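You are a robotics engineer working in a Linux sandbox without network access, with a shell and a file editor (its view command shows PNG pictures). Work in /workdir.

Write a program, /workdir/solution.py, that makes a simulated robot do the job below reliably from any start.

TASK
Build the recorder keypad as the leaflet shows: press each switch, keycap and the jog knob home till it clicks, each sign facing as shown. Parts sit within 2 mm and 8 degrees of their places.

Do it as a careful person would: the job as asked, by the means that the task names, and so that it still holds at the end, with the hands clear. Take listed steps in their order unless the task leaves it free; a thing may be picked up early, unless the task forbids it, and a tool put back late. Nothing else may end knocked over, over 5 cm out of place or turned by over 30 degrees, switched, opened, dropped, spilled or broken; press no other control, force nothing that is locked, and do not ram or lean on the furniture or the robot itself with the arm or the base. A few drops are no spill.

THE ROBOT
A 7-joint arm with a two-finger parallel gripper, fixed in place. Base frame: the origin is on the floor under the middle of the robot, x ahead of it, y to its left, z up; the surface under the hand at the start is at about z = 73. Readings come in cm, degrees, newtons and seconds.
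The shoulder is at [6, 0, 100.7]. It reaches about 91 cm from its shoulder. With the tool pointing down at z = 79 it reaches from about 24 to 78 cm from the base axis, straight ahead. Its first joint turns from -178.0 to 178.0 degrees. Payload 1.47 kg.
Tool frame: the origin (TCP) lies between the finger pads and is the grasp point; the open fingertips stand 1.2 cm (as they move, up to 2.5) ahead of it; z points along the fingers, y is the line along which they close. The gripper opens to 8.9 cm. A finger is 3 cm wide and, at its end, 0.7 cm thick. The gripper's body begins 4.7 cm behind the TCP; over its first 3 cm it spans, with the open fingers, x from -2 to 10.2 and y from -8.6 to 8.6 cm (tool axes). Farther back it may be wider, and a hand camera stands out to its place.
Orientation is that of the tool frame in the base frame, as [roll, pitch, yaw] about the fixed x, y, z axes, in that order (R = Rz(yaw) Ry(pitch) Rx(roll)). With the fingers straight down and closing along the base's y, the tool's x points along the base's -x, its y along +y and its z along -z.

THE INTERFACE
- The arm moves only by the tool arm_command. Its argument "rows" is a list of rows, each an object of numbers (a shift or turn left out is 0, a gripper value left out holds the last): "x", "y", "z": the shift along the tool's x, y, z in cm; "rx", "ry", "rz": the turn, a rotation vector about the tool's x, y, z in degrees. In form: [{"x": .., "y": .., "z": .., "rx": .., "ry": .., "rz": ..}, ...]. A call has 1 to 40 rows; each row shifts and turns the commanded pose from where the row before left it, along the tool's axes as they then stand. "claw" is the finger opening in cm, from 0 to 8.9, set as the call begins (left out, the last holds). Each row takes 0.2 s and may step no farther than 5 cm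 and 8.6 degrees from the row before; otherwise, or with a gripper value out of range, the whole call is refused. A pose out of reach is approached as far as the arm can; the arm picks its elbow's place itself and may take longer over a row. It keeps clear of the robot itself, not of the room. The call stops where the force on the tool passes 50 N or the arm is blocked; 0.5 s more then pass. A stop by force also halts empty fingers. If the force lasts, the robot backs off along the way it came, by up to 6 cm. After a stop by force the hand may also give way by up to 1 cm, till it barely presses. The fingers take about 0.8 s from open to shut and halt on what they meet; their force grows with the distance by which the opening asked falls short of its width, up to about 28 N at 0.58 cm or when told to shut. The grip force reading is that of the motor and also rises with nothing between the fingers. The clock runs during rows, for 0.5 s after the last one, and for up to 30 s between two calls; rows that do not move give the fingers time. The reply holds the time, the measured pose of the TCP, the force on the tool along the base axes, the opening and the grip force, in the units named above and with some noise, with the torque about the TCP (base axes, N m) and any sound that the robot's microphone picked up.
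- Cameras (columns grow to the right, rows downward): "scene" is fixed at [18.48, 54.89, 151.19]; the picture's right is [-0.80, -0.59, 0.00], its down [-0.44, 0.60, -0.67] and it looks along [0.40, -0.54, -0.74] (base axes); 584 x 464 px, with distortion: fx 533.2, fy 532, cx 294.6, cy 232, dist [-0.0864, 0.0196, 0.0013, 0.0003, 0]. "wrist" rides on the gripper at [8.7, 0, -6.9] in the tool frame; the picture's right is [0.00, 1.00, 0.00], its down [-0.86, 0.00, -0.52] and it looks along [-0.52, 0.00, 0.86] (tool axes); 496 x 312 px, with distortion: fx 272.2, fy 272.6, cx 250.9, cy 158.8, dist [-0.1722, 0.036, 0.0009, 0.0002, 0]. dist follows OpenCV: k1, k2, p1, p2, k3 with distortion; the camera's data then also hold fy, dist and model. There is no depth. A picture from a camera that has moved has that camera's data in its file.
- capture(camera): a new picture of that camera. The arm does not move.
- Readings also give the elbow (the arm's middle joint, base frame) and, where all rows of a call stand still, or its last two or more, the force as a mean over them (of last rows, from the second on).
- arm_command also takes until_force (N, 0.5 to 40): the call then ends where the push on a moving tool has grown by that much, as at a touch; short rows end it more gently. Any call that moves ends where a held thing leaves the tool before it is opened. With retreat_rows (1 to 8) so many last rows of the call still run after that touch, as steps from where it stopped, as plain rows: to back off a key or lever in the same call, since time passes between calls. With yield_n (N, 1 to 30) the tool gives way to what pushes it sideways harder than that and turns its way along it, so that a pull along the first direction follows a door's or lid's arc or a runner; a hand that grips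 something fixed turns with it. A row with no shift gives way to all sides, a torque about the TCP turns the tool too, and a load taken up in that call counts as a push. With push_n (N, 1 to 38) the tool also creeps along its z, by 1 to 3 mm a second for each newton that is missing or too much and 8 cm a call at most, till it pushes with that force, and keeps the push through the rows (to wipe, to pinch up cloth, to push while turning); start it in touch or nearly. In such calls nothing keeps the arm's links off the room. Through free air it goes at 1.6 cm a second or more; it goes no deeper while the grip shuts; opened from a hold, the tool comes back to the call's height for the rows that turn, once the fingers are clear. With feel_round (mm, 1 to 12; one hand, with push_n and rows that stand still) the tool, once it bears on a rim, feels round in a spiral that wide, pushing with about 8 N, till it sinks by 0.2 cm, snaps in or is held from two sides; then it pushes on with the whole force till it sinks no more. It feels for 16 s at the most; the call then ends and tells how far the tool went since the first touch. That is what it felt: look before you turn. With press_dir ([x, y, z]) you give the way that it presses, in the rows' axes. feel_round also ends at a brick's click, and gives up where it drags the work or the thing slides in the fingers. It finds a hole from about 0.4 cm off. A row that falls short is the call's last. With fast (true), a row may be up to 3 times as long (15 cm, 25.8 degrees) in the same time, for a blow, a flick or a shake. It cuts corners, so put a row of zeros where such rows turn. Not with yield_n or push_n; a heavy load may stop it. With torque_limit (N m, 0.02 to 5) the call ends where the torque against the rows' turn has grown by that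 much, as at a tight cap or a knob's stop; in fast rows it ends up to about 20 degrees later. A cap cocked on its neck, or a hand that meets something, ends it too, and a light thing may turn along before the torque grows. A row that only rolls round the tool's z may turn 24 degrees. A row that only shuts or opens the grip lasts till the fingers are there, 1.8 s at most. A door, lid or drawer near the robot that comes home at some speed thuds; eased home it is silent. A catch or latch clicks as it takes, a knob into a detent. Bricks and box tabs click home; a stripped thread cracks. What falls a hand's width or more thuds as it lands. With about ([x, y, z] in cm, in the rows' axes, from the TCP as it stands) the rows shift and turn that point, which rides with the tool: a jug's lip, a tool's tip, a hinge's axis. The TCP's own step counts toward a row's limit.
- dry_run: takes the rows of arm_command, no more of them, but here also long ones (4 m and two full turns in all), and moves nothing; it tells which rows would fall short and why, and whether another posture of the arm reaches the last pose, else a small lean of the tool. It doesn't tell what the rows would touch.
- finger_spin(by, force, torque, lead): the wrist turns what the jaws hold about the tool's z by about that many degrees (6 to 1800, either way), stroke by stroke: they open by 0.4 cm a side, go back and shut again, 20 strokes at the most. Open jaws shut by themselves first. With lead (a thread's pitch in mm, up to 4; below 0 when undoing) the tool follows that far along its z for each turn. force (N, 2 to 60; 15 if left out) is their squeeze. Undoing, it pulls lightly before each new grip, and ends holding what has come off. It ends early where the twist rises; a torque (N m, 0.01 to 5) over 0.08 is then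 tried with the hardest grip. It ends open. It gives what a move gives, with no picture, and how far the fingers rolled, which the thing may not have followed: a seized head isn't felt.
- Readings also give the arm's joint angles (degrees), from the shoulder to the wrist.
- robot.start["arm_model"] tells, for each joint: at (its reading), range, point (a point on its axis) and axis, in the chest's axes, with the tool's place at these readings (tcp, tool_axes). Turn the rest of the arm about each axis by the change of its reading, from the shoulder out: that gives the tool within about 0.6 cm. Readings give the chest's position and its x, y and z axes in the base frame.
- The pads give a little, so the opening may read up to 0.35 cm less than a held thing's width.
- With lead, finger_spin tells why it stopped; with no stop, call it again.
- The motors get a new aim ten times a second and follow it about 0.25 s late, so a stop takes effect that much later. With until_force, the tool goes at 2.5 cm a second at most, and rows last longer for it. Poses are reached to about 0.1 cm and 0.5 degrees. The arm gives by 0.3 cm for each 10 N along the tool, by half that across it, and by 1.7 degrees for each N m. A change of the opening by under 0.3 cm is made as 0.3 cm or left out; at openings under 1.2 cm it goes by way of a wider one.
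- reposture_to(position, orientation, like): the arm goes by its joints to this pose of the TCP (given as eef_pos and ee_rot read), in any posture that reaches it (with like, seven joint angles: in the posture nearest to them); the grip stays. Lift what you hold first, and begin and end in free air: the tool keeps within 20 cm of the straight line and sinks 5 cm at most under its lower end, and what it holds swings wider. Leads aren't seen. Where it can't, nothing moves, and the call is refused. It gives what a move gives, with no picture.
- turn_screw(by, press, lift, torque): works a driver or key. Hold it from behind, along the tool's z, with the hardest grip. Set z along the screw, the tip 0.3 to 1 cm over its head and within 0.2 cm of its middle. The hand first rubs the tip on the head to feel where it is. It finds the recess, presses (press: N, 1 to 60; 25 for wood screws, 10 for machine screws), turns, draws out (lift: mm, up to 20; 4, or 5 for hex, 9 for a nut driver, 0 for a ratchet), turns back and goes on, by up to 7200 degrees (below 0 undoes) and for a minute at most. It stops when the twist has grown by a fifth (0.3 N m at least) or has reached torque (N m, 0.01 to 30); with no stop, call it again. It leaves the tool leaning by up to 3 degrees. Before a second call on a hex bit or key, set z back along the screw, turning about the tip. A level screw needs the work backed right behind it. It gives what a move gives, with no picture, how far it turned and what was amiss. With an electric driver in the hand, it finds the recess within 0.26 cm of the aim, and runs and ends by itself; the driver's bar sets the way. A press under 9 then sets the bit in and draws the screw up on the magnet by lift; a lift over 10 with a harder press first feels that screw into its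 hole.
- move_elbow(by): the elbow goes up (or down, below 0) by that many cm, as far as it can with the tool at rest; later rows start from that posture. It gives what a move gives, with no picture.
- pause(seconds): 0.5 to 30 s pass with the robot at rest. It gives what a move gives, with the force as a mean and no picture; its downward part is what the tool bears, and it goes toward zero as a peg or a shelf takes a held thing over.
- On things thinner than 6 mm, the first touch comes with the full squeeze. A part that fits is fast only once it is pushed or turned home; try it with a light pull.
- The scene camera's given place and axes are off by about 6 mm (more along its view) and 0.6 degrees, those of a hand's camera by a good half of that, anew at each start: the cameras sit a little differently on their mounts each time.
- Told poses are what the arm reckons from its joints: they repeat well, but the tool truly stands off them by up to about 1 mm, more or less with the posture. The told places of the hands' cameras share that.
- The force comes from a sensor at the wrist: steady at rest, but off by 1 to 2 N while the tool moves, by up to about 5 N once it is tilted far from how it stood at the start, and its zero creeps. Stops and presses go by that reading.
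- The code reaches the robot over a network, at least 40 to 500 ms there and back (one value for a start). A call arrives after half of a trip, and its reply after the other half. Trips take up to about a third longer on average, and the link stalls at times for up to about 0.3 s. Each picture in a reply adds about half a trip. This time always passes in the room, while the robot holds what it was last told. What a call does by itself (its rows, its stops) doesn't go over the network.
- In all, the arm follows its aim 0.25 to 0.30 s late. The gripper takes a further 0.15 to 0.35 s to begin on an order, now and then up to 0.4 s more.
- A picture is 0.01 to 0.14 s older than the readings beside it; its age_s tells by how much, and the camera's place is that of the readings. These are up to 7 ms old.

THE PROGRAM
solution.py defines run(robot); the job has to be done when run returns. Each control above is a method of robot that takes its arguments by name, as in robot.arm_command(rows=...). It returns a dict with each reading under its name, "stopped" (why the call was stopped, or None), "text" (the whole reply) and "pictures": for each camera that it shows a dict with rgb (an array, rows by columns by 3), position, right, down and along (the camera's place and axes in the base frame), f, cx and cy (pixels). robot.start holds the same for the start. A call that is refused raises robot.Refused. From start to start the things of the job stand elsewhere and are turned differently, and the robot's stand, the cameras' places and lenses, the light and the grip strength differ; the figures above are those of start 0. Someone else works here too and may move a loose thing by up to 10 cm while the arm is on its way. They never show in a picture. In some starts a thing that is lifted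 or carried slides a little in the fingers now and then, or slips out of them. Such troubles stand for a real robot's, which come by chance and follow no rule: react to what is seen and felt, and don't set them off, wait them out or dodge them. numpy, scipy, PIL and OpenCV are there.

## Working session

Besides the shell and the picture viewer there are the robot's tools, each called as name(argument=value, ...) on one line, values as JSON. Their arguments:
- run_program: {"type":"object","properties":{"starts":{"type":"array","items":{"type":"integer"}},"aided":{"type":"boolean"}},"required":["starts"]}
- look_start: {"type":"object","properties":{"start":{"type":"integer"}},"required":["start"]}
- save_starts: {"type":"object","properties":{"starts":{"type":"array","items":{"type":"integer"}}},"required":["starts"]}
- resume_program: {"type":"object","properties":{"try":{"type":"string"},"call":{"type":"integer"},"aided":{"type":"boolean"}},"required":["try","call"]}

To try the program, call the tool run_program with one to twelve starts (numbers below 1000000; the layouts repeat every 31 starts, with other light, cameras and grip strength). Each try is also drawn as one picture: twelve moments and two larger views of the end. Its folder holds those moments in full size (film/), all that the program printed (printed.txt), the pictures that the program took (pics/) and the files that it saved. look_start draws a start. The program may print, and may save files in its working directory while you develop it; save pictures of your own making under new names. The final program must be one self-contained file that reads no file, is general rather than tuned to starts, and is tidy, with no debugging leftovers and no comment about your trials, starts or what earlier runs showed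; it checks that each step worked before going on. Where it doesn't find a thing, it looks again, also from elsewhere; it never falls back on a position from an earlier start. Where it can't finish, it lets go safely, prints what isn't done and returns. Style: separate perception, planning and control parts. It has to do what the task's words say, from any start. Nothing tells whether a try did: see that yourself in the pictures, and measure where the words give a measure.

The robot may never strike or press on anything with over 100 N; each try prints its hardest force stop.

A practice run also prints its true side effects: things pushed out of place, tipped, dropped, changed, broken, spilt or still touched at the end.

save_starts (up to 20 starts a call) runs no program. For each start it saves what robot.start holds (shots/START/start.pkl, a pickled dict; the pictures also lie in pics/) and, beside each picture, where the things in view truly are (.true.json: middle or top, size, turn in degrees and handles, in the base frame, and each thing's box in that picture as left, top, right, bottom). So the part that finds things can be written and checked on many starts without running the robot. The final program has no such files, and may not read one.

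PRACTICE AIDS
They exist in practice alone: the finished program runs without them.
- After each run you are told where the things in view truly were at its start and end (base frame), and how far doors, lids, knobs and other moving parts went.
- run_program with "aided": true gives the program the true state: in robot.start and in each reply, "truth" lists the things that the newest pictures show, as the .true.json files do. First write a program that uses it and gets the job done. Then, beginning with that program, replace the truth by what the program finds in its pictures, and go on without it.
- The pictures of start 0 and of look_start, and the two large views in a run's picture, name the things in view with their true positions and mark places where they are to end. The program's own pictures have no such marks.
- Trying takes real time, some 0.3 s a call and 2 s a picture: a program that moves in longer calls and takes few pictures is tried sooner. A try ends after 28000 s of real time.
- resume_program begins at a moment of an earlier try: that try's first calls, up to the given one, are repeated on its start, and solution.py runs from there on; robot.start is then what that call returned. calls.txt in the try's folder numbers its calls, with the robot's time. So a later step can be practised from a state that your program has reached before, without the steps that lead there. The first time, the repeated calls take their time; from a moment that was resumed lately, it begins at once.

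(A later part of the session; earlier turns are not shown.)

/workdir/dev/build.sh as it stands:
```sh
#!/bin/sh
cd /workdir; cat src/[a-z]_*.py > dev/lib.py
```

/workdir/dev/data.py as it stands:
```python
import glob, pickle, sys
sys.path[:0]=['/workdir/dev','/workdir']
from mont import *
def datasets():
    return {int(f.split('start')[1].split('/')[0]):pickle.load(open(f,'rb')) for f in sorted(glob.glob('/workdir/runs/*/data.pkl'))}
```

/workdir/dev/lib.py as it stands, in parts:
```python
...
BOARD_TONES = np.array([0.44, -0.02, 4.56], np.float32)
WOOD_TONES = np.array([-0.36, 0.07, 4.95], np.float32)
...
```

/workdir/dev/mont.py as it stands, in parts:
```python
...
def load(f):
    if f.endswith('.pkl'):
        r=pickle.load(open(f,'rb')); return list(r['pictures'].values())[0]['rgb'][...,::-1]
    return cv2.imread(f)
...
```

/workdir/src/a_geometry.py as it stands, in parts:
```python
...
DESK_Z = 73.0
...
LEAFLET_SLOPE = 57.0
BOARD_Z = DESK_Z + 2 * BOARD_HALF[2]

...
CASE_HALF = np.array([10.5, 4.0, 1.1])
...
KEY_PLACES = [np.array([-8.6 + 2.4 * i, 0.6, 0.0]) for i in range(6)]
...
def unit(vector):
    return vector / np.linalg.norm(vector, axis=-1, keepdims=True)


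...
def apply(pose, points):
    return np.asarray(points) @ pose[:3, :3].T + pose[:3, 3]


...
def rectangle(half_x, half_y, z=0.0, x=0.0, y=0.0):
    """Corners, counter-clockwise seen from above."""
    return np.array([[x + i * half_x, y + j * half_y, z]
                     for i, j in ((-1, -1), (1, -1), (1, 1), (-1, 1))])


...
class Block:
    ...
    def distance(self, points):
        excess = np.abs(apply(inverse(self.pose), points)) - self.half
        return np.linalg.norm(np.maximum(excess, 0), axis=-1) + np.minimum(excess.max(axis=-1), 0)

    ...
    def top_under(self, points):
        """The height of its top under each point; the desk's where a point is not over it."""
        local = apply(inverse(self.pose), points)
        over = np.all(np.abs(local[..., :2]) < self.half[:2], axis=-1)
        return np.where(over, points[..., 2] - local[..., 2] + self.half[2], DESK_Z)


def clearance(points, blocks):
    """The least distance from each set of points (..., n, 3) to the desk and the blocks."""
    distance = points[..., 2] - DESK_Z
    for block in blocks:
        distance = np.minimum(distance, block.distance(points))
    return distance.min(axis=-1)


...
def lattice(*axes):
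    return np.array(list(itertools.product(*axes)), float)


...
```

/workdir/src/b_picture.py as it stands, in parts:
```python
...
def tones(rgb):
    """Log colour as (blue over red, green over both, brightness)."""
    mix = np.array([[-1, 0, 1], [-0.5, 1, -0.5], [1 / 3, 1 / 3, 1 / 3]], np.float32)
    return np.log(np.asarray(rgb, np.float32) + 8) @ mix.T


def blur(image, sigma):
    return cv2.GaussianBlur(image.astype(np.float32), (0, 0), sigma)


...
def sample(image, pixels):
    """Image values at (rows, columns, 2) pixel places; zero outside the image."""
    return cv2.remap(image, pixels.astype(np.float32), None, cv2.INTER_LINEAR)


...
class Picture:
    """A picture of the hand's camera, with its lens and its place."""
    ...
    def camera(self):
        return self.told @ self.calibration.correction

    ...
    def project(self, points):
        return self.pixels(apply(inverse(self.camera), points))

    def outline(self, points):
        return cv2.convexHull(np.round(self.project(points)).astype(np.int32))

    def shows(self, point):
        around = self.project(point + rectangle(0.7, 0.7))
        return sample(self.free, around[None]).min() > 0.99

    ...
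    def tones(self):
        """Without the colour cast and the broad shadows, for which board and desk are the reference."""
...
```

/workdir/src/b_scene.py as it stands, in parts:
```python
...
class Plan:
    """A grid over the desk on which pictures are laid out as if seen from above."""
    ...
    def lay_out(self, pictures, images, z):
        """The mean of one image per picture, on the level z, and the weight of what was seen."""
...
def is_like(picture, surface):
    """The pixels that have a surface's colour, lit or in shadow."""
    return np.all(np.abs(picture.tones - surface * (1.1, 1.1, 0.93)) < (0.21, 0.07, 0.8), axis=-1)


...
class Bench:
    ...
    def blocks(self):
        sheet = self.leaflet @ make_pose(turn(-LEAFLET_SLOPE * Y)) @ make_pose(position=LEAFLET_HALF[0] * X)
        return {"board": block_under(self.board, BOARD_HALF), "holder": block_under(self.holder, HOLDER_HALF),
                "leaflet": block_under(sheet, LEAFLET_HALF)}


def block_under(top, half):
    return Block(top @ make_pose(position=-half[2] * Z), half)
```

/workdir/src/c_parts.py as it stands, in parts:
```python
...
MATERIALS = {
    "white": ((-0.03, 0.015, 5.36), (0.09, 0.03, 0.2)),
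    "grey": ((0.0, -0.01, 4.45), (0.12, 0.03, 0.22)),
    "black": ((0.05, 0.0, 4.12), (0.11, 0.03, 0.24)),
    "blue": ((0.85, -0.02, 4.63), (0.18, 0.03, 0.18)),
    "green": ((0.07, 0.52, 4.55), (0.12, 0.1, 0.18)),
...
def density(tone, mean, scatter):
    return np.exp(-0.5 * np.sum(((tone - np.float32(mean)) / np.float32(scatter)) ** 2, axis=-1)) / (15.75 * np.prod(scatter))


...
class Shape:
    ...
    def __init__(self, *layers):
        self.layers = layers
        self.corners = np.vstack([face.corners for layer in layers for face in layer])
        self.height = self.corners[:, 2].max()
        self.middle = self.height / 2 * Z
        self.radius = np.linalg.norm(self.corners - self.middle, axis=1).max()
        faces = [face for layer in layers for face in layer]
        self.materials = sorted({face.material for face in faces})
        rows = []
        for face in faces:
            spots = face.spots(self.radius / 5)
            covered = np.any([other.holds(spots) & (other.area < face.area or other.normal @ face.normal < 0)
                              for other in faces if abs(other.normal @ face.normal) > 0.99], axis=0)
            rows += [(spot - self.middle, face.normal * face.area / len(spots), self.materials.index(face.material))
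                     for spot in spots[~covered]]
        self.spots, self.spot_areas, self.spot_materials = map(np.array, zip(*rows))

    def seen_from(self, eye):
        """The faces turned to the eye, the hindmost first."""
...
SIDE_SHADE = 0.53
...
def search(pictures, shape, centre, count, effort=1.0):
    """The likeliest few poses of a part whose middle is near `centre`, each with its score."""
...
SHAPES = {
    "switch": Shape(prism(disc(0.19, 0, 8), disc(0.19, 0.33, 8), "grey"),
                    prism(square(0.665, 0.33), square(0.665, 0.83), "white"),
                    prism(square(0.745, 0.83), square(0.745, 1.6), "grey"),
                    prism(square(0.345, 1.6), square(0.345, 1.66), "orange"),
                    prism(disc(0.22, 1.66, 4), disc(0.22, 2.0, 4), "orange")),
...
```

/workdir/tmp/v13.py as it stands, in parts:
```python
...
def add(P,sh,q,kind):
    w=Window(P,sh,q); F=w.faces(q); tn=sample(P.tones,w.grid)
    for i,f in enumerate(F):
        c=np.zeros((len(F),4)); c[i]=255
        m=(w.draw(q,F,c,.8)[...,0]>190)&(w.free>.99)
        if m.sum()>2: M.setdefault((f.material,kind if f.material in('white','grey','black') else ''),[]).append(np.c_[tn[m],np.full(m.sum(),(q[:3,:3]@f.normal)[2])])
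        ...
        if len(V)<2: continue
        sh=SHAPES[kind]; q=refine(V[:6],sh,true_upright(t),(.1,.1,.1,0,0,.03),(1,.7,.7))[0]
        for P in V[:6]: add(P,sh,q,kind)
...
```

View /workdir/tmp/m.png

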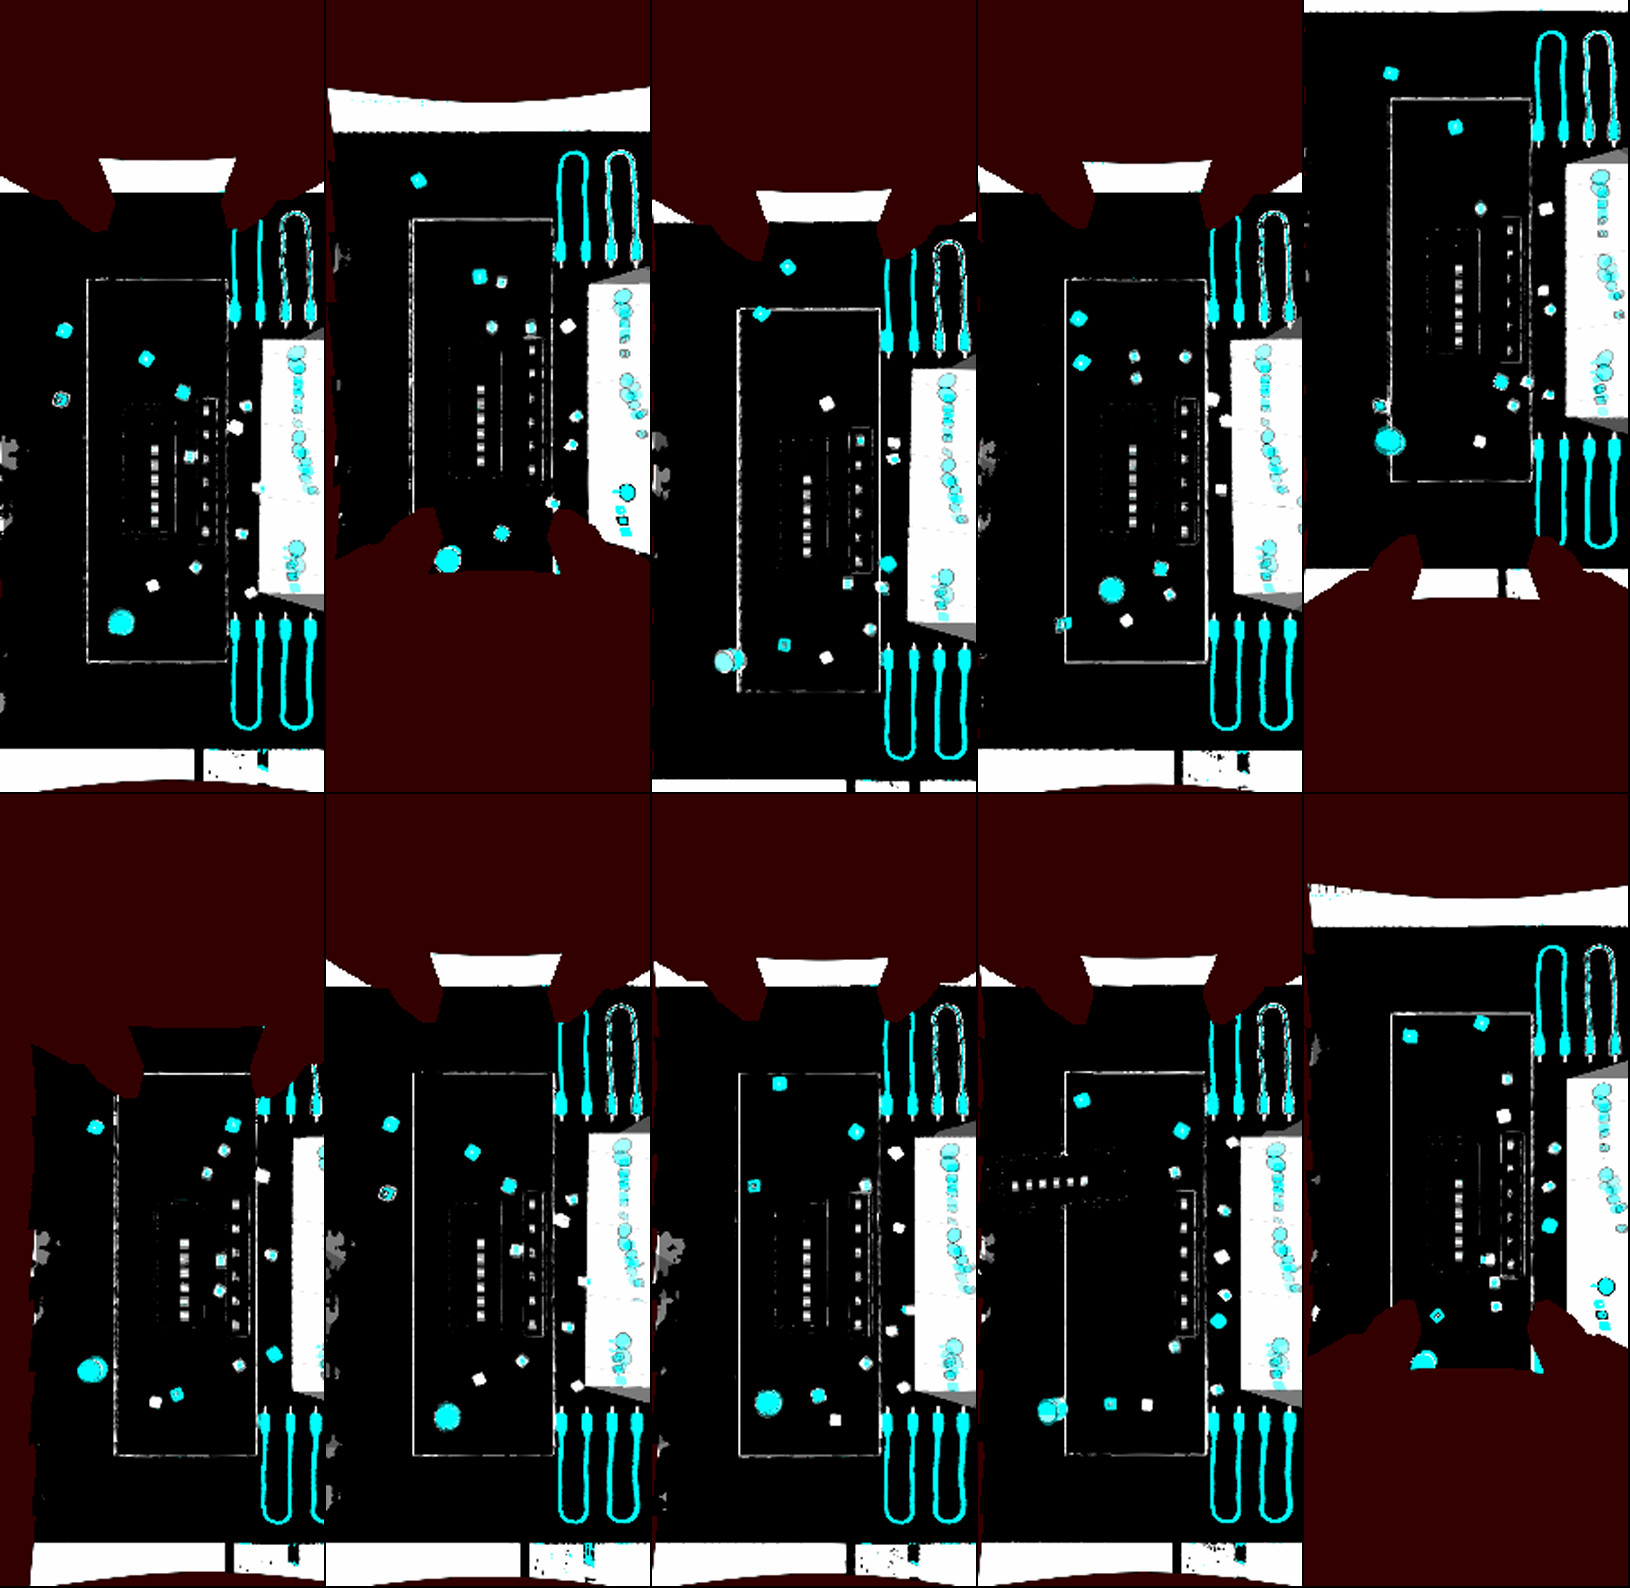

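```bash
cd /workdir; sed -i 's/q=refine(V\[:6\],sh,true_upright(t),(.1,.1,.1,0,0,.03),(1,.7,.7))\[0\]/q=refine(V[:6],sh,true_upright(t),np.eye(6)[[0,1,2,5]],(1,.7,.7))/' tmp/v13.py; python3 tmp/v13.py
cat > src/c_search.py <<'E'
@dataclass
class Part:
    kind: str
    pose: np.ndarray
    resting: bool = False    # it lies on a level surface, so its tilt is known exactly
    score: float = 0.0

    @property
    def middle(self):
        return apply(self.pose, SHAPES[self.kind].middle)


def veil(picture, blocks):
    """The pixels that show the blocks."""
    mask = np.zeros(picture.free.shape, np.uint8)
    for block, piece in itertools.product(blocks, lattice(*[np.arange(-7, 8, 2) / 8] * 2, [0])):
        corners = (piece + lattice([-1, 1], [-1, 1], [-8, 8]) / 8) * block.half
        cv2.fillConvexPoly(mask, picture.outline(apply(block.pose, corners)), 1)
    return cv2.dilate(mask, np.ones((5, 5), np.uint8)) > 0


def floor_under(points, blocks):
    return np.max([blocks[name].top_under(points) for name in ("board", "holder", "case")], axis=0)


def lay_out_things(pictures, plan, blocks):
    """A plan of whatever lies on the desk, the board, the holder or the case."""
    floor = floor_under(plan.points(BOARD_Z), blocks)
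    odd, coloured = [], []
    for picture in pictures:
        ground = is_like(picture, WOOD_TONES) | is_like(picture, BOARD_TONES) & veil(picture, [blocks["board"]])
        neutral = np.all(np.abs(picture.tones[..., :2] - (0.04, 0)) < (0.3, 0.1), axis=-1)
        pale = neutral & (picture.tones[..., 2] > 4.45) & veil(picture, [blocks["holder"], blocks["case"]])
        odd.append(~ground & ~pale)
        coloured.append(~ground & ~neutral & ~is_like(picture, BOARD_TONES))
    odd, coloured = (plan.lay_out(pictures, images, floor + 0.7)[0] for images in (odd, coloured))
    points = plan.points(floor)
    holes = np.vstack([apply(blocks["case"].pose, KEY_PLACES), apply(blocks["holder"].pose, POCKET_PLACES)])
    at_hole = np.any([np.linalg.norm(plan.xy - hole[:2], axis=-1) < 1.2 for hole in holes], axis=0)
    return np.where(at_hole, np.minimum(2.5 * coloured, 1.5), odd) * (blocks["leaflet"].distance(points) > 0.2)


def best_views(pictures, point, blocks, count=3):
    """The nearest few pictures that have a clear sight of the point."""
    def clear(picture):
        ray = point + np.outer(np.arange(1.5, 8, 0.5), unit(picture.camera[:3, 3] - point))
        return picture.shows(point) and clearance(ray, blocks.values()) > 0.2
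    return sorted(filter(clear, pictures), key=lambda picture: np.linalg.norm(picture.camera[:3, 3] - point))[:count]


def likely_kinds(views, point):
    """The kinds of part whose main colour is seen at the point."""
    ball = point + lattice(*[np.linspace(-0.5, 0.5, 5)] * 3)
    tone = np.hstack([sample(view.tones, view.project(ball)[None]) for view in views])
    fits = np.array([density(tone, mean - SIDE_SHADE / 3 * Z, np.multiply(scatter, 1.4))
                     for mean, scatter in MATERIALS.values()])
    share = dict(zip(MATERIALS, np.mean(fits > 0.15 * fits.max(axis=0) + 0.01, axis=(1, 2))))
    return [kind for kind, shape in SHAPES.items() if share[shape.main_material] > 0.12]


def find_parts(pictures, plan, things, blocks):
    """Names and roughly places the things in a plan that look like parts."""
    labels, _ = ndimage.label(ndimage.binary_opening(things > 0.4, iterations=2))
    small = np.bincount(labels.ravel())[labels] * Plan.CELL ** 2 < 45
    things = things * ~ndimage.binary_dilation(~small & (labels > 0), iterations=3)
    peaks = blur(things, 0.45 / Plan.CELL) + 0.3 * blur(things, 1.2 / Plan.CELL)
    found = []
    for xy in plan.xy[(peaks == ndimage.maximum_filter(peaks, 7)) & (peaks > 0.5)]:
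        floor = np.mean(floor_under(np.r_[xy, BOARD_Z] + rectangle(0.5, 0.5), blocks))
        views = best_views(pictures, np.r_[xy, floor + 0.7], blocks)
        guesses = []
        for kind in likely_kinds(views, np.r_[xy, floor + 0.7]) if views else ():
            (pose, score), = search(views, SHAPES[kind], np.r_[xy, floor + 0.7], 1, effort=0.25)
            guesses.append(Part(kind, pose, score=score))
        found.append(guesses)
    return found


E
python3 - <<'E'
s=open('/workdir/src/a_geometry.py').read()
s=s.replace("BOARD_Z = DESK_Z","POCKET_PLACES = [np.array([4.0 * i - 10, 0.0, 0.0]) for i in range(6)]\nPOCKET_DEPTH = 0.8\nBOARD_Z = DESK_Z")
open('/workdir/src/a_geometry.py','w').write(s)
s=open('/workdir/src/c_parts.py').read()
s=s.replace("""map(np.array, zip(*rows))
""","""map(np.array, zip(*rows))
        self.main_material = self.materials[np.bincount(self.spot_materials, self.spot_areas[:, 2].clip(0)).argmax()]
""")
open('/workdir/src/c_parts.py','w').write(s)
E
sh dev/build.sh
cat > tmp/v17.py <<'E'
import sys; sys.path[:0]=['/workdir/dev']
from parts import *
D=datasets(); S=pickle.load(open('tmp/scenes.pkl','rb')); ims=[]
for k,d in D.items():
    if str(k) not in sys.argv: continue
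    t0=time.time(); m=S[k][0]; Ps=[Picture(p['pic'],p['tool'],p['w'],m) for p in d['pics'] if p['tag'] in('survey',)]
    B=dict(S[k][2].blocks(),case=block_under(S[k][1],CASE_HALF)); plan=Plan()
    F=find_parts(Ps,plan,lay_out_things(Ps,plan,B),B)
    T=[t for t in d['truth'] if t['name'] in('key switch','jog knob') or 'keycap' in t['name']]
    print(k,len(F),time.time()-t0); hit=set()
    for g in F:
        if not g: continue
        g.sort(key=lambda p:-p.score); c=g[0].middle
        i=np.argmin([np.linalg.norm(c-t['centre']) for t in T]); e=np.linalg.norm(c-T[i]['centre'])
        if e<1.2: hit.add(i)
        print('  ',f"{T[i]['name']} T{T[i]['tilt']} e{e:.2f}" if e<1.2 else f'-- {c.round()}',*[f'{p.kind} {p.score:.1f}' for p in g])
    print('  missed',[(t['name'],t['centre']) for i,t in enumerate(T) if i not in hit])
E
python3 tmp/v17.py 17 37 61 46
```

```text
('black', 'black') | 19477 [ 0.08 -0.02  4.1 ] [0.05 0.01 0.2 ] | 118 [ 0.02 -0.01  3.85] [0.12 0.02 0.19] | 5432 [ 0.14 -0.02  3.55] [0.14 0.02 0.23] 
('black', 'knob') | 8558 [-0.14  0.03  3.87] [0.24 0.05 0.32] | 9171 [ 0.24 -0.01  3.4 ] [0.42 0.05 0.36] 
('blue', '') | 16120 [ 0.9  -0.03  4.62] [0.14 0.02 0.12] | 362 [ 0.9  -0.03  4.07] [0.16 0.02 0.11] | 5606 [ 0.84 -0.03  3.99] [0.23 0.02 0.26] 
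('gold', '') | 52931 [-1.09  0.34  4.71] [0.28 0.09 0.33] 
('green', '') | 14565 [0.13 0.54 4.48] [0.05 0.08 0.1 ] | 3656 [0.04 0.49 4.02] [0.17 0.11 0.22] 
('grey', 'switch') | 61014 [ 0.   -0.03  4.36] [0.14 0.03 0.17] | 2013 [-0.1   0.01  4.24] [0.12 0.02 0.16] | 20424 [ 0.04 -0.    4.04] [0.21 0.03 0.26] 
('grey', 'white') | 1364 [-0.04  0.01  4.52] [0.04 0.01 0.33] | 34 [-0.06  0.02  4.29] [0.02 0.01 0.22] 
('olive', '') | 670 [-1.16  0.38  4.23] [0.27 0.11 0.24] 
('orange', '') | 8337 [-0.87 -0.12  4.61] [0.16 0.02 0.19] | 71 [-0.78 -0.13  3.74] [0.24 0.06 0.38] | 688 [-1.38 -0.08  4.  ] [0.31 0.06 0.28] 
('red', '') | 15286 [-0.96 -0.46  4.41] [0.17 0.06 0.13] | 4097 [-0.85 -0.47  3.85] [0.24 0.07 0.21] 
('white', 'black') | 2126 [0.02 0.   5.36] [0.01 0.   0.1 ] | 27 [-0.01 -0.    5.32] [0.   0.   0.08] 
('white', 'blue') | 948 [ 0.15 -0.02  5.34] [0.06 0.01 0.08] 
('white', 'green') | 1026 [0.03 0.06 5.33] [0.02 0.04 0.09] 
('white', 'red') | 1832 [-0.07 -0.04  5.32] [0.07 0.03 0.07] 
('white', 'switch') | 8039 [-0.01  0.01  5.38] [0.02 0.01 0.14] | 1049 [-0.05  0.02  5.13] [0.03 0.01 0.18] | 4438 [-0.03  0.01  4.71] [0.11 0.02 0.26] 
('white', 'white') | 20828 [-0.01  0.01  5.35] [0.02 0.   0.1 ] | 1964 [-0.01  0.01  5.28] [0.03 0.01 0.17] | 4762 [-0.05  0.01  4.79] [0.08 0.01 0.27] 
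('yellow', '') | 12418 [-1.18  0.41  4.88] [0.18 0.08 0.1 ] | 4034 [-1.11  0.37  4.31] [0.28 0.11 0.22] 
17 57 4.0712034702301025
   -- [ 35. -35.  73.] white 10.8 switch 3.0
   -- [ 81. -30.  74.] switch -2.1 blue -2.2 black -2.5 white -2.9
   -- [ 85. -29.  74.] white -1.1 blue -1.8 black -2.0 switch -2.0
   -- [ 77. -27.  74.] yellow -3.1 white -3.1 switch -3.1 knob -10.6
   -- [ 81. -26.  73.] blue -1.5 black -1.9 switch -2.1 white -2.1
   -- [ 85. -26.  74.] white -1.6 black -2.2 switch -2.4 blue -2.4
   -- [ 81. -25.  73.] black -1.2 blue -1.3 white -1.8 switch -2.3
   -- [ 86. -23.  74.] white -1.5 blue -1.6 black -2.2 switch -2.3
   -- [ 73. -23.  74.] white -4.1 yellow -4.1 switch -4.1 knob -13.2
   -- [ 81. -22.  74.] blue -1.7 black -2.3 switch -2.3 white -2.8
   -- [ 81. -21.  74.] blue -1.0 switch -1.7 black -1.7 white -2.1
   -- [ 86. -20.  73.] white -1.0 blue -1.5 black -2.6 switch -3.1
   -- [ 77. -18.  74.] white -3.5 yellow -3.6 switch -4.0 knob -12.0
   -- [ 73. -18.  74.] switch -2.3 black -3.2 white -3.4 yellow -3.5 knob -5.8
   -- [ 77. -15.  74.] yellow -1.6 knob -13.1
   -- [ 81. -14.  74.] blue 4.8
   -- [ 86. -14.  74.] blue 5.3
   -- [ 72. -14.  74.] knob 1.6 yellow -0.5
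   green keycap T0 e0.14 green 9.2 white 0.4
   red keycap T0 e0.21 red 9.0 white 0.8
   yellow keycap T0 e0.05 yellow 9.1 knob -6.3
   blue keycap T0 e0.11 blue 8.7 white 0.9
   key switch T0 e0.31 switch 6.0 black 3.0
   white keycap T32 e0.24 white 9.3
   key switch T0 e0.10 switch 4.8 black 1.9 white -0.1
   key switch T30 e0.25 switch 6.2 white 5.2 black 4.3
   key switch T0 e0.16 switch 5.6 black 2.7
   key switch T0 e0.14 switch 5.0 black 3.7
   black keycap T0 e0.15 black 9.5 switch 6.6 white 2.0
   key switch T150 e0.27 switch 3.8 white 3.5
   jog knob T0 e0.19 knob 29.1 yellow 10.6
   -- [81. 39. 74.] red 7.2
   -- [73. 39. 74.] green 8.1
   -- [77. 39. 74.] green 7.6
   -- [86. 39. 74.] red 6.8
   -- [73. 43. 74.] green -0.2 switch -2.7 knob -4.0
   -- [85. 43. 74.] red -0.9 white -3.4 switch -4.1
   -- [77. 43. 74.] green -0.8 yellow -3.1 white -3.1 switch -3.7 knob -11.7
   -- [81. 44. 74.] red -0.9 white -3.5 switch -4.0 knob -15.2
   -- [73. 47. 74.] green -1.5 yellow -3.8 white -3.8 switch -4.4 knob -10.6
   -- [77. 50. 74.] green -1.7 yellow -3.9 white -3.9 switch -4.6 knob -11.5
   -- [90. 49. 75.] switch 0.0 white 0.0 knob -1.2
   -- [81. 51. 73.] red -0.9 white -3.1 switch -4.0 knob -12.5
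   -- [90. 51. 75.] switch -0.1 white -1.2 knob -1.5
   -- [73. 52. 74.] green -1.1 switch -1.9 white -2.0 knob -9.0
   -- [86. 53. 74.] red -0.7 switch -1.9 white -2.7
   -- [81. 54. 74.] red -0.8 switch -2.9 white -3.0
   -- [73. 54. 74.] green -1.2 switch -3.1 yellow -3.3 white -3.3 knob -14.0
   -- [77. 54. 74.] green -1.4 switch -3.5 white -3.6 knob -13.8
   -- [82. 55. 73.] red -1.6 white -3.0 switch -3.4 knob -10.8
  missed []
37 73 5.555810451507568
   -- [ 35. -31.  74.] white 5.7
   -- [ 85. -24.  74.] white -1.6 switch -2.6 black -2.6 blue -2.8
   -- [ 81. -24.  74.] switch -2.2 black -2.6 white -2.9 blue -3.2
   -- [ 77. -25.  74.] yellow -1.0 white -1.0 switch -1.7 knob -6.1
   -- [ 81. -22.  74.] switch -2.2 white -2.3 black -2.6 blue -2.8
   red keycap T0 e0.30 red 8.2 white 0.9
   -- [ 73. -22.  74.] white -2.4 yellow -3.1 switch -3.8 knob -6.3
   -- [ 86. -21.  73.] white -0.9 switch -2.0 blue -2.2 black -2.4
   -- [ 73. -20.  74.] yellow -4.0 white -4.0 switch -4.2 knob -9.5
   -- [ 81. -19.  74.] black -1.7 white -1.8 blue -2.1 switch -2.2
   -- [ 86. -19.  73.] white -0.9 switch -2.6 blue -2.7 black -2.8
   -- [ 77. -19.  73.] yellow -3.6 white -3.6 switch -3.8 knob -13.5
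   -- [ 81. -17.  74.] switch -2.3 black -2.4 white -2.4 blue -2.5
   -- [ 86. -18.  74.] white -0.9 blue -1.9 black -1.9 switch -1.9
   -- [ 73. -16.  74.] yellow -4.2 white -4.2 switch -4.2 knob -12.8
   -- [ 81. -15.  74.] blue -1.9 white -2.0 black -2.0 switch -2.4
   -- [ 86. -15.  74.] white -1.2 black -2.5 blue -2.6 switch -3.1
   -- [ 77. -15.  74.] yellow -3.8 white -3.9 switch -4.2 knob -10.3
   green keycap T0 e0.70 green 10.0 white 0.6
   -- [ 49. -14.  74.] switch -1.8 blue -2.5 black -3.0 white -4.1
   -- [ 73. -10.  74.] knob -0.6 yellow -0.6
   -- [82. -9. 74.] blue 4.8
   -- [78. -9. 74.] yellow -1.5 knob -12.0
   -- [86. -9. 74.] blue 4.0 switch -0.7
   -- [48. -7. 74.] white -4.0 black -4.2 blue -4.3 switch -4.4
   -- [49. -2. 73.] blue -3.0 black -3.6 switch -3.6 white -4.4
   -- [49.  1. 74.] switch -3.1 blue -3.2 black -3.5 white -4.4
   white keycap T0 e0.35 white 10.9 switch 6.7
   -- [49.  1. 73.] blue -3.3 black -4.1 switch -4.3 white -4.5
   -- [49.  6. 74.] blue -4.2 white -4.3 black -4.4 switch -4.5
   key switch T0 e0.27 switch 5.3 black 1.9
   key switch T90 e0.28 switch 5.7 white 3.0 black -0.6
   -- [49.  9. 73.] blue -3.2 black -3.5 switch -3.5 white -4.3
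   key switch T0 e0.46 switch 4.5 black 1.9
   -- [48. 11. 74.] black -3.4 switch -3.7 blue -3.7 white -4.0
   -- [49. 16. 74.] blue -3.9 black -4.1 white -4.3 switch -4.4
   -- [49. 19. 74.] blue -3.8 white -4.2 black -4.3 switch -4.6
   -- [49. 22. 74.] blue -3.3 switch -3.5 black -3.5 white -4.0
   yellow keycap T23 e0.23 yellow 9.6 knob -3.7
   key switch T0 e0.22 switch 4.4 black 3.5
   key switch T0 e0.43 switch 5.7 black 3.9
   -- [48. 35. 74.] black -3.6 switch -3.7 blue -3.8 white -4.1
   -- [49. 36. 74.] blue -3.4 switch -3.6 black -3.7 white -4.0
   key switch T0 e0.18 switch 4.2 black 3.2
   blue keycap T0 e0.20 blue 9.2 white -0.3
   jog knob T15 e0.68 knob 9.0 black 1.6
   black keycap T0 e0.16 black 9.2 switch 6.4 white 2.0
   -- [78. 44. 74.] green 7.7
   -- [73. 44. 73.] green 8.0
   -- [82. 44. 74.] red 7.2
   jog knob T15 e0.61 knob 8.5 white 5.5 yellow 5.0
   -- [86. 44. 74.] red 6.9
   -- [78. 47. 73.] green -0.5 switch -3.3 yellow -3.3 white -3.3 knob -12.8
   -- [87. 49. 73.] red -0.7 white -3.0 switch -3.8
   -- [81. 51. 74.] red -1.8 white -3.6 switch -4.3 knob -14.3
   -- [86. 51. 74.] red -1.2 white -3.5 switch -4.1
   -- [73. 52. 74.] green -2.4 yellow -4.1 white -4.2 knob -10.7
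   -- [77. 54. 74.] green -2.0 yellow -3.8 white -3.8 switch -4.6 knob -11.8
   -- [73. 57. 74.] green -1.7 switch -2.6 yellow -2.9 white -3.3 knob -9.3
   -- [86. 56. 74.] red -1.2 white -3.0 switch -4.0
   -- [81. 56. 74.] red -1.7 white -3.2 switch -4.1 knob -12.5
   -- [73. 58. 74.] green -1.8 yellow -3.4 white -3.4 switch -4.0 knob -12.3
   -- [77. 59. 74.] green -2.0 switch -3.5 white -3.8 knob -13.0
   -- [86. 58. 74.] red -1.7 white -3.2 switch -3.5
   -- [74. 59. 73.] green -2.3 yellow -3.8 white -3.8 knob -13.1
   -- [70. 66. 74.] black 4.1 switch 0.8
   -- [76. 65. 73.] black 2.8 switch 1.3
   -- [82. 66. 74.] white 1.8 switch 1.1 black -0.5
  missed []
46 39 2.8910434246063232
   -- [ 90. -21.  74.] white -0.0 blue -0.2 black -1.1 switch -1.4
   -- [ 86. -18.  74.] blue -0.7 switch -2.4 black -2.4 white -2.7
   -- [ 82. -14.  74.] yellow -1.2 knob -12.3
   -- [ 91. -14.  74.] blue 6.9 switch 0.7
   -- [ 77. -15.  74.] knob 2.7 yellow 0.3
   -- [ 86. -14.  74.] blue 6.7
   -- [ 53. -11.  74.] black -3.2 switch -3.3 blue -3.4 white -4.1
   red keycap T0 e0.17 red 9.0 white 0.8
   green keycap T0 e0.50 green 9.5
   key switch T0 e0.19 switch 4.8 black 3.6
   key switch T0 e0.17 switch 4.6 black 3.7
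   white keycap T31 e0.10 white 10.0
   key switch T0 e0.23 switch 6.1 black 3.8
   key switch T0 e0.30 switch 5.4 black 3.4 white 2.5
   key switch T0 e0.06 switch 4.7 black 0.6 white -1.2
   yellow keycap T0 e0.11 yellow 9.7 knob -3.5
   key switch T0 e0.13 switch 4.9 black 4.0
   jog knob T0 e0.06 knob 10.5 yellow 5.4
   blue keycap T0 e0.14 blue 9.0 white -0.1
   black keycap T0 e0.06 black 9.5 switch 6.8 white 1.9
   -- [78. 39. 74.] green 7.9
   -- [87. 39. 73.] red 7.0
   -- [82. 39. 74.] green 7.6
   -- [91. 39. 74.] red 7.1
   -- [91. 43. 74.] red -1.0 white -3.6 switch -4.2
   -- [86. 45. 74.] red -0.8 white -3.4 switch -4.1
   -- [78. 46. 74.] green -1.3 white -3.8 switch -4.4 knob -10.0
   -- [91. 49. 74.] red -1.4 white -3.7 switch -4.4
   -- [78. 49. 73.] green -1.4 yellow -3.6 white -3.6 switch -4.1 knob -10.3
   -- [83. 50. 73.] green -0.9 white -3.2 switch -3.7 knob -12.1
   -- [86. 51. 74.] red -0.6 white -2.6 switch -3.5
   -- [78. 53. 74.] green -1.7 switch -3.6 white -3.9 knob -12.3
   -- [91. 53. 73.] red -0.9 switch -3.1 white -3.2
   -- [86. 54. 74.] red -0.5 white -2.5 switch -3.1
   -- [90. 54. 74.] red -1.1 white -2.9 switch -3.4
   -- [81. 55. 74.] green -0.9 white -2.7 switch -3.4 knob -13.6
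   -- [88. 55. 74.] red -1.1 white -2.3 switch -3.4 knob -12.1
  missed []
61 38 2.879702091217041
   -- [ 77. -39.  74.] switch -4.0 yellow -4.1 white -4.2 knob -15.5
   -- [ 85. -40.  74.] white -1.6 blue -1.9 black -2.4 switch -2.8
   -- [ 74. -39.  74.] yellow -4.1 white -4.1 switch -4.2 knob -15.1
   -- [ 81. -38.  74.] blue -1.8 white -2.4 black -2.5 switch -2.7 knob -11.5
   -- [ 73. -37.  74.] yellow -4.0 white -4.1 switch -4.3 knob -11.2
   -- [ 81. -38.  74.] blue -1.8 white -2.0 black -2.8 switch -3.2
   -- [ 85. -37.  74.] white -0.2 blue -1.2 black -1.8 switch -2.5
   -- [ 89. -37.  74.] yellow 0.4 white 0.0 knob 0.0
   -- [ 77. -36.  74.] yellow -4.3 white -4.5 knob -13.4
   -- [ 73. -34.  74.] yellow -4.1 white -4.2 switch -4.8 knob -13.3
   -- [ 81. -34.  73.] white -2.1 blue -2.2 black -3.3 switch -3.5
   -- [ 86. -34.  73.] white -1.1 blue -2.4 black -2.9 switch -3.1
   -- [ 77. -32.  74.] yellow -4.3 white -4.4 switch -5.0 knob -13.3
   -- [ 90. -31.  73.] yellow 2.0 knob -0.3
   -- [ 81. -32.  74.] blue -2.2 white -2.2 black -3.0 switch -3.3
   -- [ 85. -32.  74.] white -1.5 blue -2.3 black -3.0 switch -3.2
   -- [ 73. -29.  73.] switch -2.3 yellow -3.5 knob -6.7
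   -- [ 81. -29.  74.] blue -1.7 black -1.7 white -1.8 switch -2.8
   red keycap T0 e0.09 red 9.0 white 0.8
   green keycap T0 e0.51 green 9.7 white 0.7
   -- [ 73. -25.  74.] yellow -0.6 knob -3.5
   -- [ 77. -24.  74.] yellow -0.7 knob -9.4
   -- [ 82. -24.  74.] blue 5.6
   -- [ 86. -24.  74.] blue 5.1 switch 0.0
   key switch T0 e0.11 switch 5.0 black 4.3
   white keycap T0 e0.14 white 10.8 switch 6.6
   key switch T0 e0.17 switch 6.0 black 2.5
   key switch T0 e0.18 switch 4.8 black 1.6
   yellow keycap T0 e0.15 yellow 10.3 knob -7.4
   key switch T90 e0.06 switch 3.6 black 2.4 white -1.5
   key switch T0 e0.13 switch 4.4 black 4.3
   key switch T0 e0.79 switch 4.8 black 4.5
   blue keycap T0 e0.38 blue 9.5 white 0.1
   jog knob T0 e0.46 knob 19.9 yellow 10.2
  missed [('black keycap', [47.5, 21.2, 74.1])]
```

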